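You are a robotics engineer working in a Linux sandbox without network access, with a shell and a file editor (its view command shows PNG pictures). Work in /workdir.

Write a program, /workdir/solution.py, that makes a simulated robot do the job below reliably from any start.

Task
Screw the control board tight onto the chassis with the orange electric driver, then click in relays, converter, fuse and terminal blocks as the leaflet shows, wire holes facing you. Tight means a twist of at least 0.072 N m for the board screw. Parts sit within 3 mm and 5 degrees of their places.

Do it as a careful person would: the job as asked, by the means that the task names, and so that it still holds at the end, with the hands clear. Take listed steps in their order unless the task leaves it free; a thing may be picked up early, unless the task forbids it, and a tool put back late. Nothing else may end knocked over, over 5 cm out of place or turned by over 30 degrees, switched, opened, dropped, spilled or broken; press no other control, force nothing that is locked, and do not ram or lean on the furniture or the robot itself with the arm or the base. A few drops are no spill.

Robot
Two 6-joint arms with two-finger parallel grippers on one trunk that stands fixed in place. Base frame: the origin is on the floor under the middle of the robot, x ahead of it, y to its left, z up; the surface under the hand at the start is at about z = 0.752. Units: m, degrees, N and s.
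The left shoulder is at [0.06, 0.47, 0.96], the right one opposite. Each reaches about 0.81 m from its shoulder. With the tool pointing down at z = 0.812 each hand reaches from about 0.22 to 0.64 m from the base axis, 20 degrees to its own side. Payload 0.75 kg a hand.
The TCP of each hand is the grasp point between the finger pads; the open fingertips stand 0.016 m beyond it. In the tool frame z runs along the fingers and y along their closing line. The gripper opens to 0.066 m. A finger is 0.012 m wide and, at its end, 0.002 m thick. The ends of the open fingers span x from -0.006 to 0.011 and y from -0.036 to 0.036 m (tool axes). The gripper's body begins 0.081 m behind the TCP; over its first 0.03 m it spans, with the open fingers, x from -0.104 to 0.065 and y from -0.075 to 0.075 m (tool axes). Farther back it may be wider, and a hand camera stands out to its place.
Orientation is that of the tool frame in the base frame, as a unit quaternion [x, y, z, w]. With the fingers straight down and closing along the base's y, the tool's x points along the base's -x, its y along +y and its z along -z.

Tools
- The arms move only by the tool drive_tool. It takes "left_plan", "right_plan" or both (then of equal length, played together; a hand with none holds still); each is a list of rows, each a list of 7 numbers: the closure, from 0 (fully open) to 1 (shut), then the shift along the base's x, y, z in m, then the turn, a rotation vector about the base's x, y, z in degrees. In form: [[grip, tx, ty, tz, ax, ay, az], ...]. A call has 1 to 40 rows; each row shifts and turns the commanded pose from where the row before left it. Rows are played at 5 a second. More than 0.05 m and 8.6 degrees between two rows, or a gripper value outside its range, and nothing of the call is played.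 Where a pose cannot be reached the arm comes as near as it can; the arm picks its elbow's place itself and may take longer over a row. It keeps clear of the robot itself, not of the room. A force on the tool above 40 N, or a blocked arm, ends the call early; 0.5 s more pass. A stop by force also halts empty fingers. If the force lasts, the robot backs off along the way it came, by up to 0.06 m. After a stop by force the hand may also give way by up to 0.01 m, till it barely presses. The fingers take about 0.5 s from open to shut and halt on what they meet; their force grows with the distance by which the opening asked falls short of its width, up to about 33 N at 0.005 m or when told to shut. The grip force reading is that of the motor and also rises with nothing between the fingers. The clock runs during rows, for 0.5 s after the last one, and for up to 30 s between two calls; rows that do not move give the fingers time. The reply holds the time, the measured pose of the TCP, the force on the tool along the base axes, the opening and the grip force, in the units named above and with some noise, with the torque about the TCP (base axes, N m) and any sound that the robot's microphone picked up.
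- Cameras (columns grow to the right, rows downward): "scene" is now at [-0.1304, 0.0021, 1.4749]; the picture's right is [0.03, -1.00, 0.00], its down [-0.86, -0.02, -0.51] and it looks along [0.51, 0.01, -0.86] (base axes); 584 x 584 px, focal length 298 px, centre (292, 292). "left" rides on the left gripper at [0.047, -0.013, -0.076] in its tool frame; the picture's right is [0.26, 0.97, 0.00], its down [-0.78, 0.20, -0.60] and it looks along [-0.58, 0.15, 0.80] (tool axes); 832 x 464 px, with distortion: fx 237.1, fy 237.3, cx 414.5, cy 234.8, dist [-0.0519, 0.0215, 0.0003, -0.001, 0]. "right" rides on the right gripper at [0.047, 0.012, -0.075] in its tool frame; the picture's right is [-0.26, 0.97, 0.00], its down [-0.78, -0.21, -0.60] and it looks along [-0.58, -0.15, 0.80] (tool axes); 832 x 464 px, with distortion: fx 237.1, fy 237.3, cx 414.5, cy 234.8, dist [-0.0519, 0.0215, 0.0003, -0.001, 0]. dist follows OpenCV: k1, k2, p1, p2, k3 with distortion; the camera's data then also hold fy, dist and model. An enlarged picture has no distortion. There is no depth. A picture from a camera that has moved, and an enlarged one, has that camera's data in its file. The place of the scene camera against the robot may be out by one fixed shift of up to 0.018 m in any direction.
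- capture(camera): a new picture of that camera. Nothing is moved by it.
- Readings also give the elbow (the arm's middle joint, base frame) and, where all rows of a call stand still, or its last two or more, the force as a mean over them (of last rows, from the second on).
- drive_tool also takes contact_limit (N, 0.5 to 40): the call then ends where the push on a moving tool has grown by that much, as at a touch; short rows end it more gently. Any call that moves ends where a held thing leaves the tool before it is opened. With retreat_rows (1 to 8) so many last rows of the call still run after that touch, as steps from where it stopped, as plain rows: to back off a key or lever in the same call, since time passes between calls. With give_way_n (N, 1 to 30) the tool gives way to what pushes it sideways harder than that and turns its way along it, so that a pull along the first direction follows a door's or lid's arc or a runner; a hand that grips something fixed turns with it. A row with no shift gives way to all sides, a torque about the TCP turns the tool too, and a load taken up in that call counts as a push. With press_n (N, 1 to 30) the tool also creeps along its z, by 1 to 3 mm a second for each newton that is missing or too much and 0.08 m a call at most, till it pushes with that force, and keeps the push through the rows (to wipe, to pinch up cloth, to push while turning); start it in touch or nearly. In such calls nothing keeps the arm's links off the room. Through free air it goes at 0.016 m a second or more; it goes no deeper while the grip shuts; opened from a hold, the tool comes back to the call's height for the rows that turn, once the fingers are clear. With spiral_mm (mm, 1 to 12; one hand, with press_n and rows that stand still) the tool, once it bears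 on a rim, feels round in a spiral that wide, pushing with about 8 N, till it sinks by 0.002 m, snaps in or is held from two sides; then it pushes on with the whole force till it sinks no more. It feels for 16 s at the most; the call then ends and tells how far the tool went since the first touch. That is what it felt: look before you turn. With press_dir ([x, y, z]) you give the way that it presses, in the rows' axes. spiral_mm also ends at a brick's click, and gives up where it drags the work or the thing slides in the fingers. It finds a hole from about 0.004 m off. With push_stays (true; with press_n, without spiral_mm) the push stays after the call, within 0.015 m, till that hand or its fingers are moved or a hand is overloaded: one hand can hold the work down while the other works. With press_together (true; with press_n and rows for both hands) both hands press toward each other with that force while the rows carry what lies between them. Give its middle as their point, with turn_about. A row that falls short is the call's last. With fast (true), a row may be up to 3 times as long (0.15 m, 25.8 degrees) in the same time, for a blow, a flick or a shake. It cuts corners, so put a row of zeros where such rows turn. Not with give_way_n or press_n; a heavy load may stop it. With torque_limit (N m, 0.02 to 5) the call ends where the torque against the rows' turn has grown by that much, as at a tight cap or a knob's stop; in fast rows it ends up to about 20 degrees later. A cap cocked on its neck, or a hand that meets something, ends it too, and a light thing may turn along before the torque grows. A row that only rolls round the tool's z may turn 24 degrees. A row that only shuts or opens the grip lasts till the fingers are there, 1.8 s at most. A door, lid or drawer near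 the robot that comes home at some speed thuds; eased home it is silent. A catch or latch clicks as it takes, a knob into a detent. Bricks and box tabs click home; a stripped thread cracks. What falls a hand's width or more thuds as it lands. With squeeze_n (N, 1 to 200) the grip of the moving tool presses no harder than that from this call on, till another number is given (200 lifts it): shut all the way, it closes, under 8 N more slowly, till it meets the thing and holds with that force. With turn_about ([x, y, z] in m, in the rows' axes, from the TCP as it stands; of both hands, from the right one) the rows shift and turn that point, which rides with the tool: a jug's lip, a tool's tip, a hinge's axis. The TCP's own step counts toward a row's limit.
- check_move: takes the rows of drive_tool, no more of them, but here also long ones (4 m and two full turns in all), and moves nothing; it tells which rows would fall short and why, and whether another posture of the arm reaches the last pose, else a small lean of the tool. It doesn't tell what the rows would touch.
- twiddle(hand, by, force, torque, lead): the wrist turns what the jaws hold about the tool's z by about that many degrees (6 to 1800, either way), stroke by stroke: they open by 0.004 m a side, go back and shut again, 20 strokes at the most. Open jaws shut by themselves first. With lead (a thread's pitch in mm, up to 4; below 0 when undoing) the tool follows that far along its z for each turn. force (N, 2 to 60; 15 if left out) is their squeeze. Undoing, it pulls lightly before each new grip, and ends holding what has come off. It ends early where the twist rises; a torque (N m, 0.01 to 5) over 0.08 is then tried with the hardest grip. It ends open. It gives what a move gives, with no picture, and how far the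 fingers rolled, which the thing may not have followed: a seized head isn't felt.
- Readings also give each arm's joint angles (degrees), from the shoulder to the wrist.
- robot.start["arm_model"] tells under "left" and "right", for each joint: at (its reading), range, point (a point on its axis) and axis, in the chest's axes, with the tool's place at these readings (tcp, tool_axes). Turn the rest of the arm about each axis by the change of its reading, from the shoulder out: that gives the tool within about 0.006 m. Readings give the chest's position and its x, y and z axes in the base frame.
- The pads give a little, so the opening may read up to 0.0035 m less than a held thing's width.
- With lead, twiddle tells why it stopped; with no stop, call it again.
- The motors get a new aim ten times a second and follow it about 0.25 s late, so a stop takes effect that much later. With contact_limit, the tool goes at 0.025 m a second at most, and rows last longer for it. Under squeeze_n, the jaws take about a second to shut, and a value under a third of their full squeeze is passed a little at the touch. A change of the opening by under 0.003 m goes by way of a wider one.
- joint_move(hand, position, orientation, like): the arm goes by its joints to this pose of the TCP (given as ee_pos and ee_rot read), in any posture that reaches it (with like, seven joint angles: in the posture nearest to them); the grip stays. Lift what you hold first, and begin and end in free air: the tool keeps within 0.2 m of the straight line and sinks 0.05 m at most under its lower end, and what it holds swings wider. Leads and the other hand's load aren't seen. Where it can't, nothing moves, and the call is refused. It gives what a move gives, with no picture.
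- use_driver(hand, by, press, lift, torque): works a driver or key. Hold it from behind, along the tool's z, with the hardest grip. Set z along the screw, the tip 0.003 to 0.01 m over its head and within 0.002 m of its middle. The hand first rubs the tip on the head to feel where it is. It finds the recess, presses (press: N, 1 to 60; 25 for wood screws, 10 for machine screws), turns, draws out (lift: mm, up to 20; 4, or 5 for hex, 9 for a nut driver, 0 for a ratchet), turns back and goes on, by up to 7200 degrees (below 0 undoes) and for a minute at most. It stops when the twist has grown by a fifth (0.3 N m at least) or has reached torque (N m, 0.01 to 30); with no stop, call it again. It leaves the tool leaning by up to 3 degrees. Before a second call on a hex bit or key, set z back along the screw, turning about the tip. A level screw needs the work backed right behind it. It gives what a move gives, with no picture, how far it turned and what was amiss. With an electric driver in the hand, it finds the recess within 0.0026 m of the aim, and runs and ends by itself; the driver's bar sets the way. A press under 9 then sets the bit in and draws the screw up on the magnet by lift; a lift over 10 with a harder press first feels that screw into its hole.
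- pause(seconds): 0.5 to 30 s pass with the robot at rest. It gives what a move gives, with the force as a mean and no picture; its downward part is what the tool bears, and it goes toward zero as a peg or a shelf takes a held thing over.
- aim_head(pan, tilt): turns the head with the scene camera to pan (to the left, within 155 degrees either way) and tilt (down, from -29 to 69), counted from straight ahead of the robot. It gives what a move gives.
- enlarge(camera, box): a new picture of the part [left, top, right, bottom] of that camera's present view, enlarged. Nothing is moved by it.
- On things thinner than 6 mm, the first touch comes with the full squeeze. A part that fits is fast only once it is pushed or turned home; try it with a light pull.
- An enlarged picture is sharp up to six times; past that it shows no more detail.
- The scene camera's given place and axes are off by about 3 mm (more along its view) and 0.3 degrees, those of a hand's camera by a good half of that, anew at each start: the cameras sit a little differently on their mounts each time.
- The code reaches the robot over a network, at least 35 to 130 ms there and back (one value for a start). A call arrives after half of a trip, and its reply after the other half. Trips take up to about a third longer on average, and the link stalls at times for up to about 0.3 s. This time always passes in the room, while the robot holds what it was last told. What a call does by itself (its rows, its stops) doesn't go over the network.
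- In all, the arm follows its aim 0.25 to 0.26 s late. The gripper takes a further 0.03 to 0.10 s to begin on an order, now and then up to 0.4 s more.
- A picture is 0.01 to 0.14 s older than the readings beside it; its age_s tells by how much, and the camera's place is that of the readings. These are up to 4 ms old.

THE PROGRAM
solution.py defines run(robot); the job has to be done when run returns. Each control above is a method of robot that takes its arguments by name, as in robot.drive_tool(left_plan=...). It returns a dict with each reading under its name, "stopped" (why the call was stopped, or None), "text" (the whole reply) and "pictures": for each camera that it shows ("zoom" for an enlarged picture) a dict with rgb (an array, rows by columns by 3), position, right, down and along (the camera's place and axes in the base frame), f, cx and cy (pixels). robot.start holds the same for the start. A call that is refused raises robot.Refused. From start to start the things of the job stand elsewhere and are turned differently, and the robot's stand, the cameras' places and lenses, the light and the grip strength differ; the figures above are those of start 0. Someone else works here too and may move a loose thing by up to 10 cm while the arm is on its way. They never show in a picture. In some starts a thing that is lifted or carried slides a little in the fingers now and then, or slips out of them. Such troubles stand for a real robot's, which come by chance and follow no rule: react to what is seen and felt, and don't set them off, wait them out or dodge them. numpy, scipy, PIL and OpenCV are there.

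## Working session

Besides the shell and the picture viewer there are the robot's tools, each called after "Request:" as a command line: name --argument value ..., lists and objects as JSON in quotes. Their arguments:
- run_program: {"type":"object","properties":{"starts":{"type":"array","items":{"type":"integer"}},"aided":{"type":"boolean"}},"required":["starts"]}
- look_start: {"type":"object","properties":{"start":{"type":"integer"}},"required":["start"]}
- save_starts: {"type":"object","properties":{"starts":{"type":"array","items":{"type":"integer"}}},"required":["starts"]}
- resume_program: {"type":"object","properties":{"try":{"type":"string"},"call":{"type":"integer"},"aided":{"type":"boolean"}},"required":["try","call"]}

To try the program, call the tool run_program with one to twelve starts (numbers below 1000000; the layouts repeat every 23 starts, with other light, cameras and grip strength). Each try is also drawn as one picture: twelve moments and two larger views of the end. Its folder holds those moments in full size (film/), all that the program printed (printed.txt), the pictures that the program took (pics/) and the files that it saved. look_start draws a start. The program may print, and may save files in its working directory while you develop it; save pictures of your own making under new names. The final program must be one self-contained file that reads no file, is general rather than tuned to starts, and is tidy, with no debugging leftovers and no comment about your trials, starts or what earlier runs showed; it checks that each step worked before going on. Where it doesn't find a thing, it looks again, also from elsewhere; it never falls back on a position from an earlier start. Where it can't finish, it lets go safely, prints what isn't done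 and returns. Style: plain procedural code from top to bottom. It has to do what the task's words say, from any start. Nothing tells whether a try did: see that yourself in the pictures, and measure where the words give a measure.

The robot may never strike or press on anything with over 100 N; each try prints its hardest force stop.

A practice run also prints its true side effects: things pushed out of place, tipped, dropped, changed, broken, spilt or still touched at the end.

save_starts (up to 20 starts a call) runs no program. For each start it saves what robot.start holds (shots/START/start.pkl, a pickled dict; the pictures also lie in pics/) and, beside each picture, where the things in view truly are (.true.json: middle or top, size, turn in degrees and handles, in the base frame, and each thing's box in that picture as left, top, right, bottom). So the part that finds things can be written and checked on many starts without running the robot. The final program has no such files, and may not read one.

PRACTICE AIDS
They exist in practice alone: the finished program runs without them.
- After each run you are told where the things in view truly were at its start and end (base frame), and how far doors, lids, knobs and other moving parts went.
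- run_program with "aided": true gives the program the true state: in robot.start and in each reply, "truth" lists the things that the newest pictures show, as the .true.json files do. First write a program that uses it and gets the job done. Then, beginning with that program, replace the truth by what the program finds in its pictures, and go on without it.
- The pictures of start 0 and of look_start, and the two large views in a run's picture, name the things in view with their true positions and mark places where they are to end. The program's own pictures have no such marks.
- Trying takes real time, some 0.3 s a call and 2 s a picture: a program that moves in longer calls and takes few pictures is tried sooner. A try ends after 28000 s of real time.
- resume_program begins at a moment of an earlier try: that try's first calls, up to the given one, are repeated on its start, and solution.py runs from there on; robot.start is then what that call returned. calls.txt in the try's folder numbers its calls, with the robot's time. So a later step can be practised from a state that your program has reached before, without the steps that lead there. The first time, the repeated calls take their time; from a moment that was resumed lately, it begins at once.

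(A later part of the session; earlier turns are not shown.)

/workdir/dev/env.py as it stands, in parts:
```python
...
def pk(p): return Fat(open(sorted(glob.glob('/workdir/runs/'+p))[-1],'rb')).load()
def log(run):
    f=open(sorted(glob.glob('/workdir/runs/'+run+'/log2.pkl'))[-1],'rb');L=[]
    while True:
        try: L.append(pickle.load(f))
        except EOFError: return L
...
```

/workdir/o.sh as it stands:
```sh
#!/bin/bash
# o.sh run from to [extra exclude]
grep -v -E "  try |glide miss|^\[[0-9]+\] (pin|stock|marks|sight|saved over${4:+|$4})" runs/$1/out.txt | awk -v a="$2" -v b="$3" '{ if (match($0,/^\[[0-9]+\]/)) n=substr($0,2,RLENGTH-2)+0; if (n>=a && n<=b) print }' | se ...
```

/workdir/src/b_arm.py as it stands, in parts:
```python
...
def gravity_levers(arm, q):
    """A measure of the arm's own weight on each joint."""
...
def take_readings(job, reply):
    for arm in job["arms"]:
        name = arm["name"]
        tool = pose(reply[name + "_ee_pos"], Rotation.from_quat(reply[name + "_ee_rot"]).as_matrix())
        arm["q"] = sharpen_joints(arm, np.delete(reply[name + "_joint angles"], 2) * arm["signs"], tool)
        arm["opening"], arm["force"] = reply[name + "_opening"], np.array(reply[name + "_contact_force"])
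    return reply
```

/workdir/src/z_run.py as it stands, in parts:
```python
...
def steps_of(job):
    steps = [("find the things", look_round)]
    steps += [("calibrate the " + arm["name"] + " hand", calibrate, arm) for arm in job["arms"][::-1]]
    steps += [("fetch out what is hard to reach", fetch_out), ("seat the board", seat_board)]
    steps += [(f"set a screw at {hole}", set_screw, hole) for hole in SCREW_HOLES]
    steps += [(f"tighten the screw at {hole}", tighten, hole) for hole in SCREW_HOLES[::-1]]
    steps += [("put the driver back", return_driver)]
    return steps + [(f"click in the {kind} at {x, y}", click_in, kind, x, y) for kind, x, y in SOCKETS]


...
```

Request:
run_program --starts '[52,47,50,51,53,54,57,61]' --aided true

```text
start 52: the program ran to its end; ended at 74 s after 39 calls; force stops 0; side effects: none; picture: runs/026_start52/film.png
truly, at the start (base frame, m): control board middle [0.465, 0.232, 0.775], turned -97.0 degrees; board screw middle [0.364, -0.508, 0.75], turned 18.0 degrees; board screw middle [0.405, -0.221, 0.75], turned 98.0 degrees; board screw middle [0.359, -0.195, 0.75], turned -163.0 degrees; board screw middle [0.394, -0.13, 0.75], turned 165.0 degrees; blue relay middle [0.658, 0.322, 0.761], turned -52.0 degrees; yellow relay middle [0.382, -0.035, 0.757], turned 12.0 degrees; yellow relay middle [0.653, 0.243, 0.761], turned -70.0 degrees; blue relay middle [0.609, 0.379, 0.761], turned 96.0 degrees; white converter middle [0.509, 0.414, 0.749], turned 178.0 degrees; red fuse carrier middle [0.673, 0.171, 0.757], turned -134.0 degrees; grey terminal block middle [0.546, -0.56, 0.751], turned 161.0 degrees; green terminal block middle [0.434, -0.425, 0.751], turned 116.0 degrees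; orange terminal block middle [0.451, -0.245, 0.751], turned -78.0 degrees; control chassis middle [0.53, -0.05, 0.765], turned -90.0 degrees; terminal tray middle [0.515, -0.37, 0.744], turned -90.0 degrees
truly, at the end (base frame, m): control board middle [0.465, 0.232, 0.775], turned -97.0 degrees; board screw middle [0.364, -0.508, 0.75], turned 18.0 degrees; board screw middle [0.405, -0.221, 0.75], turned 98.0 degrees; board screw middle [0.359, -0.195, 0.75], turned -163.0 degrees; board screw middle [0.394, -0.13, 0.75], turned 165.0 degrees; blue relay middle [0.658, 0.322, 0.761], turned -52.0 degrees; yellow relay middle [0.382, -0.035, 0.757], turned 12.0 degrees; yellow relay middle [0.653, 0.243, 0.761], turned -70.0 degrees; blue relay middle [0.609, 0.379, 0.761], turned 96.0 degrees; white converter middle [0.509, 0.414, 0.749], turned 178.0 degrees; red fuse carrier middle [0.673, 0.171, 0.757], turned -134.0 degrees; grey terminal block middle [0.546, -0.56, 0.751], turned 161.0 degrees; green terminal block middle [0.434, -0.425, 0.751], turned 116.0 degrees; orange terminal block middle [0.451, -0.245, 0.751], turned -78.0 degrees

start 47: the program ran to its end; ended at 73 s after 41 calls; force stops 0; side effects: none; picture: runs/026_start47/film.png
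truly, at the start (base frame, m): control board middle [0.448, 0.295, 0.775], turned -102.0 degrees; board screw middle [0.377, -0.092, 0.75], turned 133.0 degrees; board screw middle [0.458, -0.408, 0.75], turned 139.0 degrees; board screw middle [0.368, 0.062, 0.75], turned 137.0 degrees; board screw middle [0.44, -0.443, 0.75], turned 134.0 degrees; blue relay middle [0.688, 0.117, 0.757], turned 98.0 degrees; yellow relay middle [0.398, 0.012, 0.757], turned -17.0 degrees; yellow relay middle [0.75, 0.306, 0.757], turned -28.0 degrees; blue relay middle [0.614, 0.486, 0.757], turned 141.0 degrees; white converter middle [0.626, 0.346, 0.753], turned 25.0 degrees; red fuse carrier middle [0.535, 0.497, 0.753], turned 112.0 degrees; grey terminal block middle [0.45, -0.238, 0.751], turned -22.0 degrees; green terminal block middle [0.507, -0.213, 0.755], turned -118.0 degrees; orange terminal block middle [0.366, -0.14, 0.751], turned 171.0 degrees; control chassis middle [0.53, 0.0, 0.765], turned -90.0 degrees; terminal tray middle [0.516, -0.271, 0.744], turned -90.0 degrees
truly, at the end (base frame, m): control board middle [0.448, 0.295, 0.775], turned -102.0 degrees; board screw middle [0.377, -0.092, 0.75], turned 133.0 degrees; board screw middle [0.458, -0.408, 0.75], turned 139.0 degrees; board screw middle [0.368, 0.062, 0.75], turned 137.0 degrees; board screw middle [0.44, -0.443, 0.75], turned 134.0 degrees; blue relay middle [0.688, 0.117, 0.757], turned 98.0 degrees; yellow relay middle [0.398, 0.012, 0.757], turned -17.0 degrees; yellow relay middle [0.75, 0.306, 0.757], turned -28.0 degrees; blue relay middle [0.614, 0.486, 0.757], turned 141.0 degrees; white converter middle [0.626, 0.346, 0.753], turned 25.0 degrees; red fuse carrier middle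 [0.535, 0.497, 0.753], turned 112.0 degrees; grey terminal block middle [0.45, -0.238, 0.751], turned -22.0 degrees; green terminal block middle [0.507, -0.213, 0.755], turned -118.0 degrees; orange terminal block middle [0.366, -0.14, 0.751], turned 171.0 degrees
truly, parts that move: way bar (green end pushed in: it drives in; red: o slides from -5 (shut) to 5 (open) mm: 5 at the start, 5 to 5 on the way, 5 at the end

start 50: the program ran to its end; ended at 75 s after 41 calls; force stops 0; side effects: none; picture: runs/026_start50/film.png
truly, at the start (base frame, m): control board middle [0.348, 0.289, 0.775], turned -86.0 degrees; board screw middle [0.575, -0.228, 0.75], turned -52.0 degrees; board screw middle [0.418, -0.474, 0.754], turned 157.0 degrees; board screw middle [0.369, -0.249, 0.75], turned 88.0 degrees; board screw middle [0.565, -0.145, 0.75], turned -111.0 degrees; blue relay middle [0.633, -0.007, 0.757], turned -93.0 degrees; yellow relay middle [0.278, 0.001, 0.757], turned 96.0 degrees; yellow relay middle [0.562, 0.228, 0.761], turned 74.0 degrees; blue relay middle [0.287, 0.124, 0.757], turned -35.0 degrees; white converter middle [0.646, 0.23, 0.749], turned -21.0 degrees; red fuse carrier middle [0.514, 0.288, 0.757], turned 160.0 degrees; grey terminal block middle [0.389, -0.519, 0.751], turned -77.0 degrees; green terminal block middle [0.294, -0.188, 0.751], turned -7.0 degrees; orange terminal block middle [0.476, -0.519, 0.751], turned -64.0 degrees; control chassis middle [0.43, -0.05, 0.765], turned -90.0 degrees; relay tray middle [0.526, 0.292, 0.744], turned -84.0 degrees
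truly, at the end (base frame, m): control board middle [0.348, 0.289, 0.775], turned -86.0 degrees; board screw middle [0.575, -0.228, 0.75], turned -52.0 degrees; board screw middle [0.418, -0.474, 0.754], turned 157.0 degrees; blue relay middle [0.633, -0.007, 0.757], turned -93.0 degrees; yellow relay middle [0.278, 0.001, 0.757], turned 96.0 degrees; yellow relay middle [0.562, 0.228, 0.761], turned 74.0 degrees; blue relay middle [0.287, 0.124, 0.757], turned -35.0 degrees; white converter middle [0.646, 0.23, 0.749], turned -21.0 degrees; red fuse carrier middle [0.514, 0.288, 0.757], turned 160.0 degrees; grey terminal block middle [0.389, -0.519, 0.751], turned -77.0 degrees; green terminal block middle [0.294, -0.188, 0.751], turned -7.0 degrees; orange terminal block middle [0.476, -0.519, 0.751], turned -64.0 degrees; cross screwdriver middle [0.575, -0.424, 0.841], turned -90.0 degrees; terminal tray middle [0.415, -0.37, 0.744], turned -90.0 degrees

start 51: the program ran to its end; ended at 74 s after 39 calls; force stops 0; side effects: none; picture: runs/026_start51/film.png
truly, at the start (base frame, m): control board middle [0.36, 0.333, 0.775], turned -87.0 degrees; board screw middle [0.367, -0.456, 0.75], turned 124.0 degrees; board screw middle [0.6, -0.132, 0.75], turned -168.0 degrees; board screw middle [0.396, -0.454, 0.75], turned -92.0 degrees; blue relay middle [0.572, 0.202, 0.761], turned 165.0 degrees; yellow relay middle [0.46, 0.496, 0.757], turned 134.0 degrees; yellow relay middle [0.582, 0.496, 0.757], turned 13.0 degrees; blue relay middle [0.723, 0.404, 0.757], turned 91.0 degrees; white converter middle [0.568, 0.346, 0.753], turned -18.0 degrees; red fuse carrier middle [0.648, 0.059, 0.753], turned 172.0 degrees; grey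 terminal block middle [0.356, -0.171, 0.751], turned -51.0 degrees; green terminal block middle [0.344, -0.082, 0.751], turned -25.0 degrees; orange terminal block middle [0.563, -0.39, 0.751], turned 140.0 degrees; control chassis middle [0.48, 0.0, 0.765], turned -90.0 degrees; terminal tray middle [0.474, -0.294, 0.744], turned -87.0 degrees; electric cross screwdriver middle [0.624, -0.287, 0.899], turned -90.0 degrees
truly, at the end (base frame, m): control board middle [0.36, 0.333, 0.775], turned -87.0 degrees; board screw middle [0.367, -0.456, 0.75], turned 124.0 degrees; board screw middle [0.396, -0.454, 0.75], turned -92.0 degrees; board screw middle [0.495, -0.373, 0.754], turned 153.0 degrees; blue relay middle [0.572, 0.202, 0.761], turned 165.0 degrees; yellow relay middle [0.46, 0.496, 0.757], turned 134.0 degrees; yellow relay middle [0.582, 0.496, 0.757], turned 13.0 degrees; blue relay middle [0.723, 0.404, 0.757], turned 91.0 degrees; white converter middle [0.568, 0.346, 0.753], turned -18.0 degrees; red fuse carrier middle [0.648, 0.059, 0.753], turned 172.0 degrees; grey terminal block middle [0.356, -0.171, 0.751], turned -51.0 degrees; green terminal block middle [0.344, -0.082, 0.751], turned -25.0 degrees; orange terminal block middle [0.563, -0.39, 0.751], turned 140.0 degrees
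truly, parts that move: way bar (green end pushed in: it drives in; red: o slides from -5 (shut) to 5 (open) mm: 5 at the start, 5 to 5 on the way, 5 at the end

start 53: the program ran to its end; ended at 77 s after 39 calls; force stops 0; side effects: none; picture: runs/026_start53/film.png
truly, at the start (base frame, m): control board middle [0.371, 0.365, 0.775], turned -91.0 degrees; board screw middle [0.291, -0.338, 0.75], turned -167.0 degrees; board screw middle [0.418, -0.235, 0.754], turned -43.0 degrees; board screw middle [0.312, -0.064, 0.75], turned -177.0 degrees; board screw middle [0.293, -0.375, 0.75], turned 112.0 degrees; blue relay middle [0.578, 0.096, 0.757], turned -113.0 degrees; yellow relay middle [0.299, 0.214, 0.757], turned -103.0 degrees; yellow relay middle [0.505, 0.281, 0.761], turned 41.0 degrees; blue relay middle [0.471, 0.571, 0.757], turned 168.0 degrees; white converter middle [0.637, 0.368, 0.749], turned 5.0 degrees; red fuse carrier middle [0.56, 0.393, 0.757], turned -129.0 degrees; grey terminal block middle [0.395, -0.407, 0.751], turned -89.0 degrees; green terminal block middle [0.513, -0.133, 0.751], turned -19.0 degrees; orange terminal block middle [0.416, -0.153, 0.755], turned 76.0 degrees; control chassis middle [0.43, 0.05, 0.765], turned -90.0 degrees; relay tray middle [0.532, 0.367, 0.744], turned -90.0 degrees
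truly, at the end (base frame, m): control board middle [0.371, 0.365, 0.775], turned -91.0 degrees; board screw middle [0.293, -0.375, 0.75], turned 112.0 degrees; blue relay middle [0.578, 0.096, 0.757], turned -113.0 degrees; yellow relay middle [0.299, 0.214, 0.757], turned -103.0 degrees; yellow relay middle [0.505, 0.281, 0.761], turned 41.0 degrees; blue relay middle [0.471, 0.571, 0.757], turned 168.0 degrees; white converter middle [0.637, 0.368, 0.749], turned 5.0 degrees; red fuse carrier middle [0.56, 0.393, 0.757], turned -129.0 degrees; grey terminal block middle [0.395, -0.407, 0.751], turned -89.0 degrees; green terminal block middle [0.513, -0.133, 0.751], turned -19.0 degrees; orange terminal block middle [0.416, -0.153, 0.755], turned 76.0 degrees

start 54: the program ran to its end; ended at 78 s after 41 calls; force stops 0; side effects: none; picture: runs/026_start54/film.png
truly, at the start (base frame, m): control board middle [0.365, 0.26, 0.775], turned -90.0 degrees; board screw middle [0.352, 0.12, 0.75], turned 135.0 degrees; board screw middle [0.263, -0.061, 0.75], turned 75.0 degrees; board screw middle [0.272, -0.03, 0.75], turned -134.0 degrees; blue relay middle [0.565, -0.104, 0.757], turned -49.0 degrees; yellow relay middle [0.652, 0.225, 0.757], turned 92.0 degrees; yellow relay middle [0.563, 0.195, 0.761], turned 151.0 degrees; blue relay middle [0.587, -0.029, 0.757], turned 87.0 degrees; white converter middle [0.469, 0.432, 0.749], turned -18.0 degrees; red fuse carrier middle [0.42, 0.12, 0.753], turned 139.0 degrees; grey terminal block middle [0.507, -0.394, 0.751], turned -46.0 degrees; green terminal block middle [0.462, -0.318, 0.751], turned 179.0 degrees; orange terminal block middle [0.433, -0.56, 0.751], turned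 27.0 degrees; control chassis middle [0.43, -0.05, 0.765], turned -90.0 degrees; relay tray middle [0.535, 0.27, 0.744], turned -90.0 degrees; electric cross screwdriver middle [0.574, -0.338, 0.899], turned -90.0 degrees
truly, at the end (base frame, m): control board middle [0.365, 0.26, 0.775], turned -90.0 degrees; board screw middle [0.442, -0.427, 0.754], turned 15.0 degrees; board screw middle [0.352, 0.12, 0.75], turned 135.0 degrees; blue relay middle [0.565, -0.104, 0.757], turned -49.0 degrees; yellow relay middle [0.652, 0.225, 0.757], turned 92.0 degrees; yellow relay middle [0.563, 0.195, 0.761], turned 151.0 degrees; blue relay middle [0.587, -0.029, 0.757], turned 87.0 degrees; white converter middle [0.469, 0.432, 0.749], turned -18.0 degrees; red fuse carrier middle [0.42, 0.12, 0.753], turned 139.0 degrees; grey terminal block middle [0.507, -0.394, 0.751], turned -46.0 degrees; green terminal block middle [0.462, -0.318, 0.751], turned 179.0 degrees; orange terminal block middle [0.433, -0.56, 0.751], turned 27.0 degrees; cross screwdriver middle [0.575, -0.424, 0.841], turned -90.0 degrees; terminal tray middle [0.408, -0.382, 0.744], turned -83.0 degrees

start 57: the program ran to its end; ended at 76 s after 41 calls; force stops 0; side effects: none; picture: runs/026_start57/film.png
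truly, at the start (base frame, m): control board middle [0.384, 0.392, 0.775], turned -93.0 degrees; board screw middle [0.624, 0.02, 0.75], turned -70.0 degrees; board screw middle [0.43, -0.08, 0.75], turned 51.0 degrees; board screw middle [0.339, -0.335, 0.75], turned -23.0 degrees; board screw middle [0.597, -0.001, 0.75], turned -52.0 degrees; blue relay middle [0.733, 0.499, 0.757], turned 124.0 degrees; yellow relay middle [0.565, 0.426, 0.761], turned 53.0 degrees; yellow relay middle [0.559, 0.509, 0.761], turned 5.0 degrees; blue relay middle [0.566, 0.56, 0.761], turned 159.0 degrees; white converter middle [0.632, 0.105, 0.749], turned -67.0 degrees; red fuse carrier middle [0.672, 0.436, 0.753], turned -132.0 degrees; grey terminal block middle [0.341, 0.027, 0.751], turned -31.0 degrees; green terminal block middle [0.542, -0.235, 0.751], turned -127.0 degrees; orange terminal block middle [0.615, -0.108, 0.751], turned -174.0 degrees; terminal tray middle [0.465, -0.22, 0.744], turned -90.0 degrees; control chassis middle [0.48, 0.1, 0.765], turned -90.0 degrees
truly, at the end (base frame, m): control board middle [0.384, 0.392, 0.775], turned -93.0 degrees; board screw middle [0.43, -0.08, 0.75], turned 51.0 degrees; blue relay middle [0.733, 0.499, 0.757], turned 124.0 degrees; yellow relay middle [0.565, 0.426, 0.761], turned 53.0 degrees; yellow relay middle [0.559, 0.509, 0.761], turned 5.0 degrees; blue relay middle [0.566, 0.56, 0.761], turned 159.0 degrees; white converter middle [0.632, 0.105, 0.749], turned -67.0 degrees; red fuse carrier middle [0.672, 0.436, 0.753], turned -132.0 degrees; grey terminal block middle [0.341, 0.027, 0.751], turned -31.0 degrees; green terminal block middle [0.542, -0.235, 0.751], turned -127.0 degrees; orange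 terminal block middle [0.615, -0.108, 0.751], turned -174.0 degrees
truly, parts that move: way bar (green end pushed in: it drives in; red: o slides from -5 (shut) to 5 (open) mm: 5 at the start, 5 to 5 on the way, 5 at the end

start 61: the program ran to its end; ended at 75 s after 41 calls; force stops 0; side effects: none; picture: runs/026_start61/film.png
truly, at the start (base frame, m): control board middle [0.389, 0.331, 0.775], turned -100.0 degrees; board screw middle [0.359, -0.476, 0.75], turned -147.0 degrees; board screw middle [0.447, -0.268, 0.754], turned 106.0 degrees; board screw middle [0.397, -0.291, 0.75], turned -26.0 degrees; blue relay middle [0.504, 0.502, 0.757], turned -56.0 degrees; yellow relay middle [0.552, 0.23, 0.761], turned -90.0 degrees; yellow relay middle [0.684, 0.338, 0.757], turned -33.0 degrees; blue relay middle [0.605, 0.385, 0.761], turned -167.0 degrees; white converter middle [0.739, 0.386, 0.749], turned 175.0 degrees; red fuse carrier middle [0.619, 0.008, 0.753], turned -127.0 degrees; grey terminal block middle [0.34, -0.135, 0.751], turned 154.0 degrees; green terminal block middle [0.337, -0.381, 0.751], turned -48.0 degrees; orange terminal block middle [0.401, -0.222, 0.751], turned -94.0 degrees; control chassis middle [0.48, 0.0, 0.765], turned -90.0 degrees
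truly, at the end (base frame, m): control board middle [0.389, 0.331, 0.775], turned -100.0 degrees; board screw middle [0.359, -0.476, 0.75], turned -147.0 degrees; board screw middle [0.447, -0.268, 0.754], turned 106.0 degrees; board screw middle [0.397, -0.291, 0.75], turned -26.0 degrees; board screw middle [0.543, -0.387, 0.75], turned 71.0 degrees; blue relay middle [0.504, 0.502, 0.757], turned -56.0 degrees; yellow relay middle [0.552, 0.23, 0.761], turned -90.0 degrees; yellow relay middle [0.684, 0.338, 0.757], turned -33.0 degrees; blue relay middle [0.605, 0.385, 0.761], turned -167.0 degrees; white converter middle [0.739, 0.386, 0.749], turned 175.0 degrees; red fuse carrier middle [0.619, 0.008, 0.753], turned -127.0 degrees; grey terminal block middle [0.34, -0.135, 0.751], turned 154.0 degrees; green terminal block middle [0.337, -0.381, 0.751], turned -48.0 degrees; orange terminal block middle [0.401, -0.222, 0.751], turned -94.0 degrees
truly, parts that move: way bar (green end pushed in: it drives in; red: o slides from -5 (shut) to 5 (open) mm: 5 at the start, 5 to 5 on the way, 5 at the end; electric cross screwdriver shaft turns from 0 (shut) to 360 (open) degrees: -0 at the start, -0 to -0 on the way, -0 at the end
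```

```bash
cd /workdir; grep RES runs/026*/out.txt | sed -E 's/runs.026_//; s/.out.txt.*RES//; s/, / /g; s/\[0.0 0.0 0.0 0.0 0.0\]//'
```

```text
start47 left [[0.86 1.04 1.13 1.19 1.22] [0.05 0.26 0.32 0.57 0.46] [3.17 3.09 2.39 3.22 4.17] [-2.9 -0.7 -1.2 1.0 0.6] ]
start47 right [[0.86 1.04 1.13 1.19 1.22] [0.06 0.03 0.32 0.25 -0.4] [3.24 2.87 2.91 2.35 2.01] [-0.9 -0.4 -0.9 -0.8 -1.0] ]
start50 left [[0.86 1.04 1.13 1.19 1.22] [0.09 0.33 0.52 0.77 -0.1] [3.25 3.05 3.03 3.75 2.64] [-2.4 -1.2 -2.0 0.1 -0.6] ]
start50 right [[0.86 1.04 1.13 1.19 1.22] [0.13 0.24 0.28 0.85 0.17] [3.36 3.06 2.91 3.27 2.75] [-0.7 -1.6 -0.9 -0.8 -0.9] ]
start51 left [[0.86 1.04 1.13 1.19 1.22] [0.3 0.45 0.48 0.37 0.76] [3.51 3.33 3.13 3.02 3.64] [-1.1 0.2 -1.4 0.6 -0.4] ]
start51 right [[0.86 1.04 1.13 1.19 1.22] [0.35 0.22 0.24 0.5 0.15] [3.25 3.08 2.38 3.29 2.85] [-2.1 -1.2 -1.1 -0.5 -1.4] ]
start52 left [[0.86 1.04 1.13 1.19 1.22] [0.23 0.15 0.17 0.93 1.26] [3.27 3.04 2.81 2.88 4.18] [-1.7 -2.5 -1.3 -2.1 -1.2] ]
start52 right [[0.86 1.04 1.13 1.19 1.22] [0.46 0.35 0.46 -0.25 0.21] [3.46 3.29 3.31 2.02 1.94] [-1.0 -2.0 1.2 -1.3 -2.1] ]
start53 left [[0.86 1.04 1.13 1.19 1.22] [0.41 0.47 0.52 0.66 0.62] [3.56 3.22 2.86 3.5 3.63] [-0.7 -2.7 -1.4 -1.8 -1.5] ]
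start53 right [[0.86 1.04 1.13 1.19 1.22] [0.39 0.55 0.85 0.75 0.15] [3.37 3.18 3.2 3.46 2.77] [-1.2 -1.6 -1.2 -0.7 -1.3] ]
start54 left [[0.86 1.04 1.13 1.19 1.22] [0.27 0.01 0.74 0.47 -1.12] [3.4 2.87 3.07 3.57 2.84] [-1.5 -1.4 -1.9 -0.4 -1.6] ]
start54 right [[0.86 1.04 1.13 1.19 1.22] [0.65 0.6 0.65 0.37 0.63] [3.62 3.34 3.58 2.15 1.06] [-0.6 -1.8 -2.6 -1.5 -1.5] ]
start57 left [[0.86 1.04 1.13 1.19 1.22] [0.28 0.47 0.53 0.34 0.31] [3.4 3.32 3.31 3.14 3.23] [-1.3 -2.0 -1.0 -1.0 -1.5] ]
start57 right [[0.86 1.04 1.13 1.19 1.22] [0.33 0.52 0.52 0.68 0.3] [3.18 3.13 3.11 2.7 1.93] [-1.9 -2.1 -1.0 -1.6 -1.1] ]
start61 left [[0.86 1.04 1.13 1.19 1.22] [0.46 0.46 0.44 0.37 0.36] [3.52 3.23 3.11 2.68 2.61] [-1.8 0.0 -1.6 -1.2 -0.9] ]
start61 right [[0.86 1.04 1.13 1.19 1.22] [0.34 0.36 0.44 0.82 0.03] [3.4 3.14 3.02 3.41 3.55] [-1.0 -1.6 -1.5 0.5 -0.4] ]
```

```bash
cd /workdir && cat > /tmp/p.py <<'E'
exec(open('/workdir/dev/env.py').read())
import collections
T=collections.defaultdict(list)
for l in log('025_start46'): T[l[1]+str(l[2].get('camera',''))].append(l[4])
print({k:(len(v),round(sum(v))) for k,v in T.items()})
# shoulder rises at the end of calls
R=[]
for run in ('025_start46','025_start52','025_start49','025_start55','019_start4','019_start17','019_start2'):
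    job,_=pk(run+'/job_*step01.pkl');prev=None
    for l in log(run):
        if 'left_ee_pos' not in l[3]: continue
        q0=[a['q'].copy() for a in job['arms']];take_readings(job,l[3])
        for a,b in zip(job['arms'],q0):
            rows=l[2].get(a['name']+'_plan')
            if rows and b[1]-a['q'][1]>12: R.append((gravity_levers(a,b)[1],b[1],a['q'][1],len(rows),l[3]['t']-prev,(b[1]-a['q'][1])/(len(rows)*.2),a['opening']*1000))
        prev=l[3]['t']
R=np.array(R);print(R[np.argsort(-R[:,0])][:24])
E
python3 /tmp/p.py; grep -B1 -A1 "opening 4[12]" runs/025*/out.txt | grep -A1 opening | cut -c10-150
```

```text
{'joint_move': (2, 1), 'drive_tool': (458, 1563), 'aim_head': (1, 1), 'capturescene': (4, 4), 'enlargescene': (117, 95), 'enlargeright': (129, 138), 'enlargeleft': (103, 112)}
[[  1.17  62.72  17.63  15.     5.    15.03  12.9 ]
 [  1.15  57.97  31.25  17.     5.5    7.86  20.8 ]
 [  1.15  64.85  25.92  14.     3.4   13.9   66.1 ]
 [  1.15  62.21  21.49  16.     4.9   12.73  19.8 ]
 [  1.13  60.04  35.16  40.     8.7    3.11  12.8 ]
 [  1.13  55.56  42.45  10.     4.4    6.55  20.8 ]
 [  1.11  56.3  -28.38  25.     6.4   16.94  65.7 ]
 [  1.11  56.65 -27.95  26.     6.1   16.27  66.  ]
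 [  1.11  56.77  34.49  20.     8.4    5.57  39.1 ]
 [  1.11  50.51 -27.77  25.     5.7   15.66  65.7 ]
 [  1.11  54.61   7.84  17.     5.3   13.76  20.8 ]
 [  1.11  54.67  24.66   9.     3.    16.67  66.  ]
 [  1.1   49.74 -28.    25.     5.7   15.55  65.7 ]
 [  1.1   52.5  -28.5   25.     6.2   16.2   65.9 ]
 [  1.1   55.18 -28.11  23.     5.4   18.11  66.  ]
 [  1.1   53.2  -27.88  35.     7.6   11.58  65.7 ]
 [  1.1   52.92  17.64  22.     6.1    8.02  32.8 ]
 [  1.1   50.99  34.04  17.     5.3    4.98  20.7 ]
 [  1.09  53.44  41.14   8.     2.3    7.69  66.  ]
 [  1.09  51.13   4.74  15.     5.    15.46  20.9 ]
 [  1.09  53.18  40.84  21.     4.9    2.94  19.7 ]
 [  1.09  49.48  23.47  17.     6.4    7.65  20.9 ]
 [  1.08  49.61  23.98  13.     4.     9.86  20.7 ]
 [  1.08  53.72  28.76   7.     2.1   17.83  66.  ]]
start46/out.txt:[200] opening 41.6 42 [-0.17  0.54  0.23 -0.14 -0.11  0.35]
start46/out.txt-[201] glide miss [-1.4   0.2  -1.35  0.18 -0.04  0.22] [ 1.   0.5 -4.6]

start46/out.txt:[430] opening 41.6 42 [ 2.18 -1.13  0.5   0.18  0.31 -0.36]
start46/out.txt-[431] glide miss [-0.99 -1.08 -2.91 -0.34  0.23 -0.41] [ 0.7  0.4 -5. ]

start52/out.txt:[198] opening 42 42 [-1.27 -0.19  0.33  0.04 -0.02 -0.04]
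start52/out.txt-[199] glide miss [-0.58 -0.23 -4.27 -0.25  0.47 -0.06] [ 0.7 -0.8 -5.7]

start52/out.txt:[394] opening 41.6 42 [ 0.6  -0.02 -0.96  0.25  0.   -0.41]
start52/out.txt-[395] glide miss [-0.87  0.52 -1.95  0.13  0.36 -0.03] [ 1.3  1.1 -6.8]
```

```bash
cd /workdir && ./o.sh 025_start46 702 812 | grep -v -E "close|near" | cut -c1-110 | head -70; grep -E "\] stir|heard|STEP (1[4-9]|2)" runs/025_start46/out.txt runs/025_start52/out.txt -h | sed -E 's/ +/ /g; s/drive_tool //; s/click in the//' | awk '/STEP/{print ""}{printf "%s |", $0}' | cut -c1-330
```

```text
[702] seated grey terminal block 109 0.901 [-0.02 -0.27 0.14 -0.49 -0.13 0.13]
[702] saved step22 t=917 cpu=76
[702] STEP 22 click in the orange terminal block at (-57, -52.2)
[702] plan orange terminal block [0.59 -0.2 0.75] right cost 0.513 pitch 15.1 width 0.02 skew 0 stop None
[712] opening 18.5 20 [-3.92 -0.31 -2.3 0.02 -0.28 -0.05]
[721] load 42 0.792 [0.29 -0.33 -1.83 -1.08 1.32 -0.37] tip [0.58 -0.09 -1.84]
[725] push 6 [0.1 -0.19 -2.2 -0.19 -0.19 -0.17] [-1.9 -2.2 9.8]
[725] stir 0 0 [0.09 -0.19 -4.68]
[726] push 11 [0.24 0.02 1.48 -0.19 -0.03 0.02] [-3.8 -4.9 19.7]
[727] push 14 [0.37 0.03 1.44 -0.01 -0.32 -0.25] [-2.4 -1.5 23.6]
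[728] push 19 [0.41 0.05 1.45 -0.16 0.11 -0.18] [-3.2 -3.3 25.6]
[729] push 24 [0.49 0.1 1.33 0.1 -0.23 -0.26] [-1.4 -2.1 31.7]
[730] push 2 [0.6 0.66 1.9 -0.3 0.09 -0. ] [-4.4 -5.9 8.8]
[734] load 40 0.769 [-0.19 -0.2 -0.22 -1.01 -0.31 -0.05] tip [-0.25 -0.01 -0.21]
[738] push 6 [-0.01 -0.36 -1.66 -0.16 -0.21 0.04] [-1.6 -0.3 8.2]
[738] stir 0 0 [-0. -0.36 -4.15]
[739] push 11 [0.21 -0.15 1.89 -0.2 -0.02 0.08] [-3.7 -3.7 18.9]
[740] push 14 [0.31 -0.03 1.94 -0.01 -0.13 -0.08] [-2.4 -3.4 19.6]
[741] push 19 [0.32 -0.05 1.84 0.02 -0.03 -0.1 ] [-0.3 -2.1 25.3]
[742] push 24 [0.39 -0.08 1.77 0.16 -0.23 -0.2 ] [-1.6 -1.6 32.3]
[743] push 2 [0.57 0.52 2.12 -0.2 0.11 -0.01] [-4.3 -5.6 8.6]
[747] load 42 0.857 [0.24 -0.12 -0.32 -0.56 -0.51 0.5 ] tip [0.15 -0.02 -0.32]
[749] push 6 [-0.31 -0.3 -1.42 -0.07 -0.26 -0.07] [-0.2 0.7 9.5]
[749] stir 0 0 [-0.32 -0.3 -3.91]
[750] push 11 [-0.1 0.01 2.17 -0.17 -0.05 0.06] [-4.7 -6.2 18.1]
[751] push 14 [0.03 0.11 2.11 0.19 -0.35 -0.25] [-3. -3.2 22. ]
[752] push 19 [0.43 0.25 2.07 -0.07 0.14 -0.06] [-3.3 -4.1 25.1]
[753] push 24 [0.4 0.17 1.99 0.28 -0.42 -0.58] [0.7 0.4 30.4]
[754] push 2 [0.4 0.53 2.34 -0.15 -0.05 -0.19] [-3.7 -5.4 6.4]
[758] load 39 0.796 [0.02 0.03 0.51 -0.12 0.55 -0.71] tip [0.12 0.05 0.5 ]
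While trying to click in the orange terminal block at (-57, -52.2): the orange terminal block doesn't click in
[758] saved trouble t=1017 cpu=79
[761] load 30 0.968 [-0.27 0.04 0.44 0.24 0.48 -0.38] tip [-0.18 -0.01 0.44]
[767] load 31 1 [-0.51 -0.13 1.3 0.24 0.11 0.05] tip [-0.49 -0.17 1.3 ]
[768] push 0.8 [2.33 0.78 0.57 0.21 -0.69 -0.25] [0.7 0.6 2.9]
[782] found board rest [564.04 327.27 750. ] 0.188 0.0133 47 0.553 0.866
[782] plan orange terminal block [0.29 0.04 0.75] right cost 0.216 pitch 0.719 width 0.02 skew 0 stop None
[790] opening 18.5 20 [-0.26 0.57 -0.55 0.1 0.15 -0.07]
[799] load 61 0.813 [0.49 -0.27 -3.78 -0.52 -0.7 -0.19] tip [0.31 -0.13 -3.78]
[803] load 56 0.747 [0.05 0.12 -0.3 0.2 0.08 -0.05] tip [0.07 0.08 -0.3 ]
 # 805 drive_tool {'heard': 'snap'}
[805] push 6 [-0.33 0.08 -2.55 0.26 -0.21 -0.06] [1.2 0.4 7.5]
[805] stir 0 0 [-0.33 0.08 -5.06]
[806] push 11 [-0.22 0.17 1.23 -0.19 0.22 0.05] [-1.8 -2.3 16.8]
[807] push 2 [-0.13 0.26 1.15 -0.01 0.11 0.03] [-3. -2.4 13.6]
[812] seated orange terminal block 121 0.896 [-0.02 -0. 0.23 -0.47 -0.38 -0.17]
[812] saved step23 t=1082 cpu=83

[27] STEP 2 calibrate the left hand |
[449] STEP 14  blue relay at (48.3, 56.3) | # 469 {'heard': 'snap'} |[469] stir 0 0 [-0.55 0.24 -7.1 ] |
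[476] STEP 15  yellow relay at (48.3, 19) | # 493 {'heard': 'snap'} |[493] stir 0 0 [-0.11 0.21 -7.37] |
[500] STEP 16  yellow relay at (48.3, -19) | # 518 {'heard': 'snap'} |[518] stir 0 0 [-0.2 0.7 -7.3] |
[525] STEP 17  blue relay at (48.3, -56.3) | # 568 {'heard': 'snap'} |[568] stir 0 0 [-0.61 -0.27 -7.09] |
[575] STEP 18  converter at (-1.8, 58.1) | # 597 {'heard': 'snap'} |[597] stir 0 0 [-0.55 0.51 -5.26] |
[604] STEP 19  fuse at (-1.8, -55.3) | # 630 {'heard': 'snap'} |[630] stir 0 0 [-1.26 -0.18 -8.11] |
[637] STEP 20  green terminal block at (-57, 48) | # 663 {'heard': 'snap'} |[663] stir 0 0 [ 0.19 -0.63 -6.41] |
[670] STEP 21  grey terminal block at (-57, -6) | # 695 {'heard': 'snap'} |[695] stir 0 0 [-0.11 0.04 -5.46] |
[702] STEP 22  orange terminal block at (-57, -52.2) |[725] stir 0 0 [ 0.09 -0.19 -4.68] |[738] stir 0 0 [-0. -0.36 -4.15] |[749] stir 0 0 [-0.32 -0.3 -3.91] | # 805 {'heard': 'snap'} |[805] stir 0 0 [-0.33 0.08 -5.06] |
[25] STEP 2 calibrate the left hand |
[412] STEP 14  blue relay at (48.3, 56.3) | # 431 {'heard': 'snap'} |[431] stir 0 0 [ 0.34 0.88 -6.35] |
[438] STEP 15  yellow relay at (48.3, 19) |[470] stir 0 0 [ 2.88 1.8 -0.95] |[476] stir 0 0 [ 0.19 0.91 -5.97] | # 477 {'heard': 'snap'} |
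[482] STEP 16  yellow relay at (48.3, -19) | # 520 {'heard': 'snap'} |[520] stir 0 0 [-0.2 -0.73 -7.36] |
[526] STEP 17  blue relay at (48.3, -56.3) | # 563 {'heard': 'snap'} |[563] stir 0 0 [ 0.13 0.49 -6.91] |
[570] STEP 18  converter at (-1.8, 58.1) | # 592 {'heard': 'snap'} |[592] stir 0 0 [ 0.06 -0.24 -5.31] |
[599] STEP 19  fuse at (-1.8, -55.3) | # 638 {'heard': 'snap'} |[638] stir 0 0 [-0.31 -0.14 -8.36] |
[645] STEP 20  green terminal block at (-57, 48) | # 667 {'heard': 'snap'} |[667] stir 0 0 [ 0.03 0.04 -6.3 ] |
[674] STEP 21  grey terminal block at (-57, -6) | # 698 {'heard': 'snap'} |[698] stir 0 0 [ 0.6 -0.29 -5.9 ] |
[705] STEP 22  orange terminal block at (-57, -52.2) | # 726 {'heard': 'snap'} |[726] stir 0 0 [ 0.08 -0.49 -5.93] |
```

```bash
cd /workdir; ls; wc -l src/*; cat final.sh build.sh o.sh; ls runs | tail -20
```

```text
build.sh
dev
final.sh
o.sh
pics
rp.py
runs
shots
sk.py
solution.py
src
start0
view
    82 src/a_geo.py
   133 src/b_arm.py
   263 src/c_vis.py
   147 src/d_models.py
   208 src/e_look.py
   282 src/f_move.py
   323 src/g_find.py
   220 src/h_plan.py
   301 src/i_hand.py
   284 src/j_steps.py
   141 src/z_run.py
  2384 total
#!/bin/bash
cd /workdir && cat src/[a-z]_*.py | grep -v '# DEV$' > solution.py && python3 -c "exec(open('solution.py').read())" && wc -l solution.py && awk 'length>120{print FILENAME": "FNR": "length}' solution.py
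#!/bin/bash
# build.sh <dev script>: development build
cd /workdir && cat src/[a-z]_*.py dev/hooks.py "$@" > solution.py && python3 -c "import ast;ast.parse(open('solution.py').read())" && python3 -c "exec(open('solution.py').read())"
#!/bin/bash
# o.sh run from to [extra exclude]
grep -v -E "  try |glide miss|^\[[0-9]+\] (pin|stock|marks|sight|saved over${4:+|$4})" runs/$1/out.txt | awk -v a="$2" -v b="$3" '{ if (match($0,/^\[[0-9]+\]/)) n=substr($0,2,RLENGTH-2)+0; if (n>=a && n<=b) print }' | sed -E 's/\[ +/[/g; s/ +/ /g' | cut -c1-200
019_start17
019_start2
019_start4
020_start0
021_start0
022_start0
023_start0
024_start0
025_start46
025_start49
025_start52
025_start55
026_start47
026_start50
026_start51
026_start52
026_start53
026_start54
026_start57
026_start61
```

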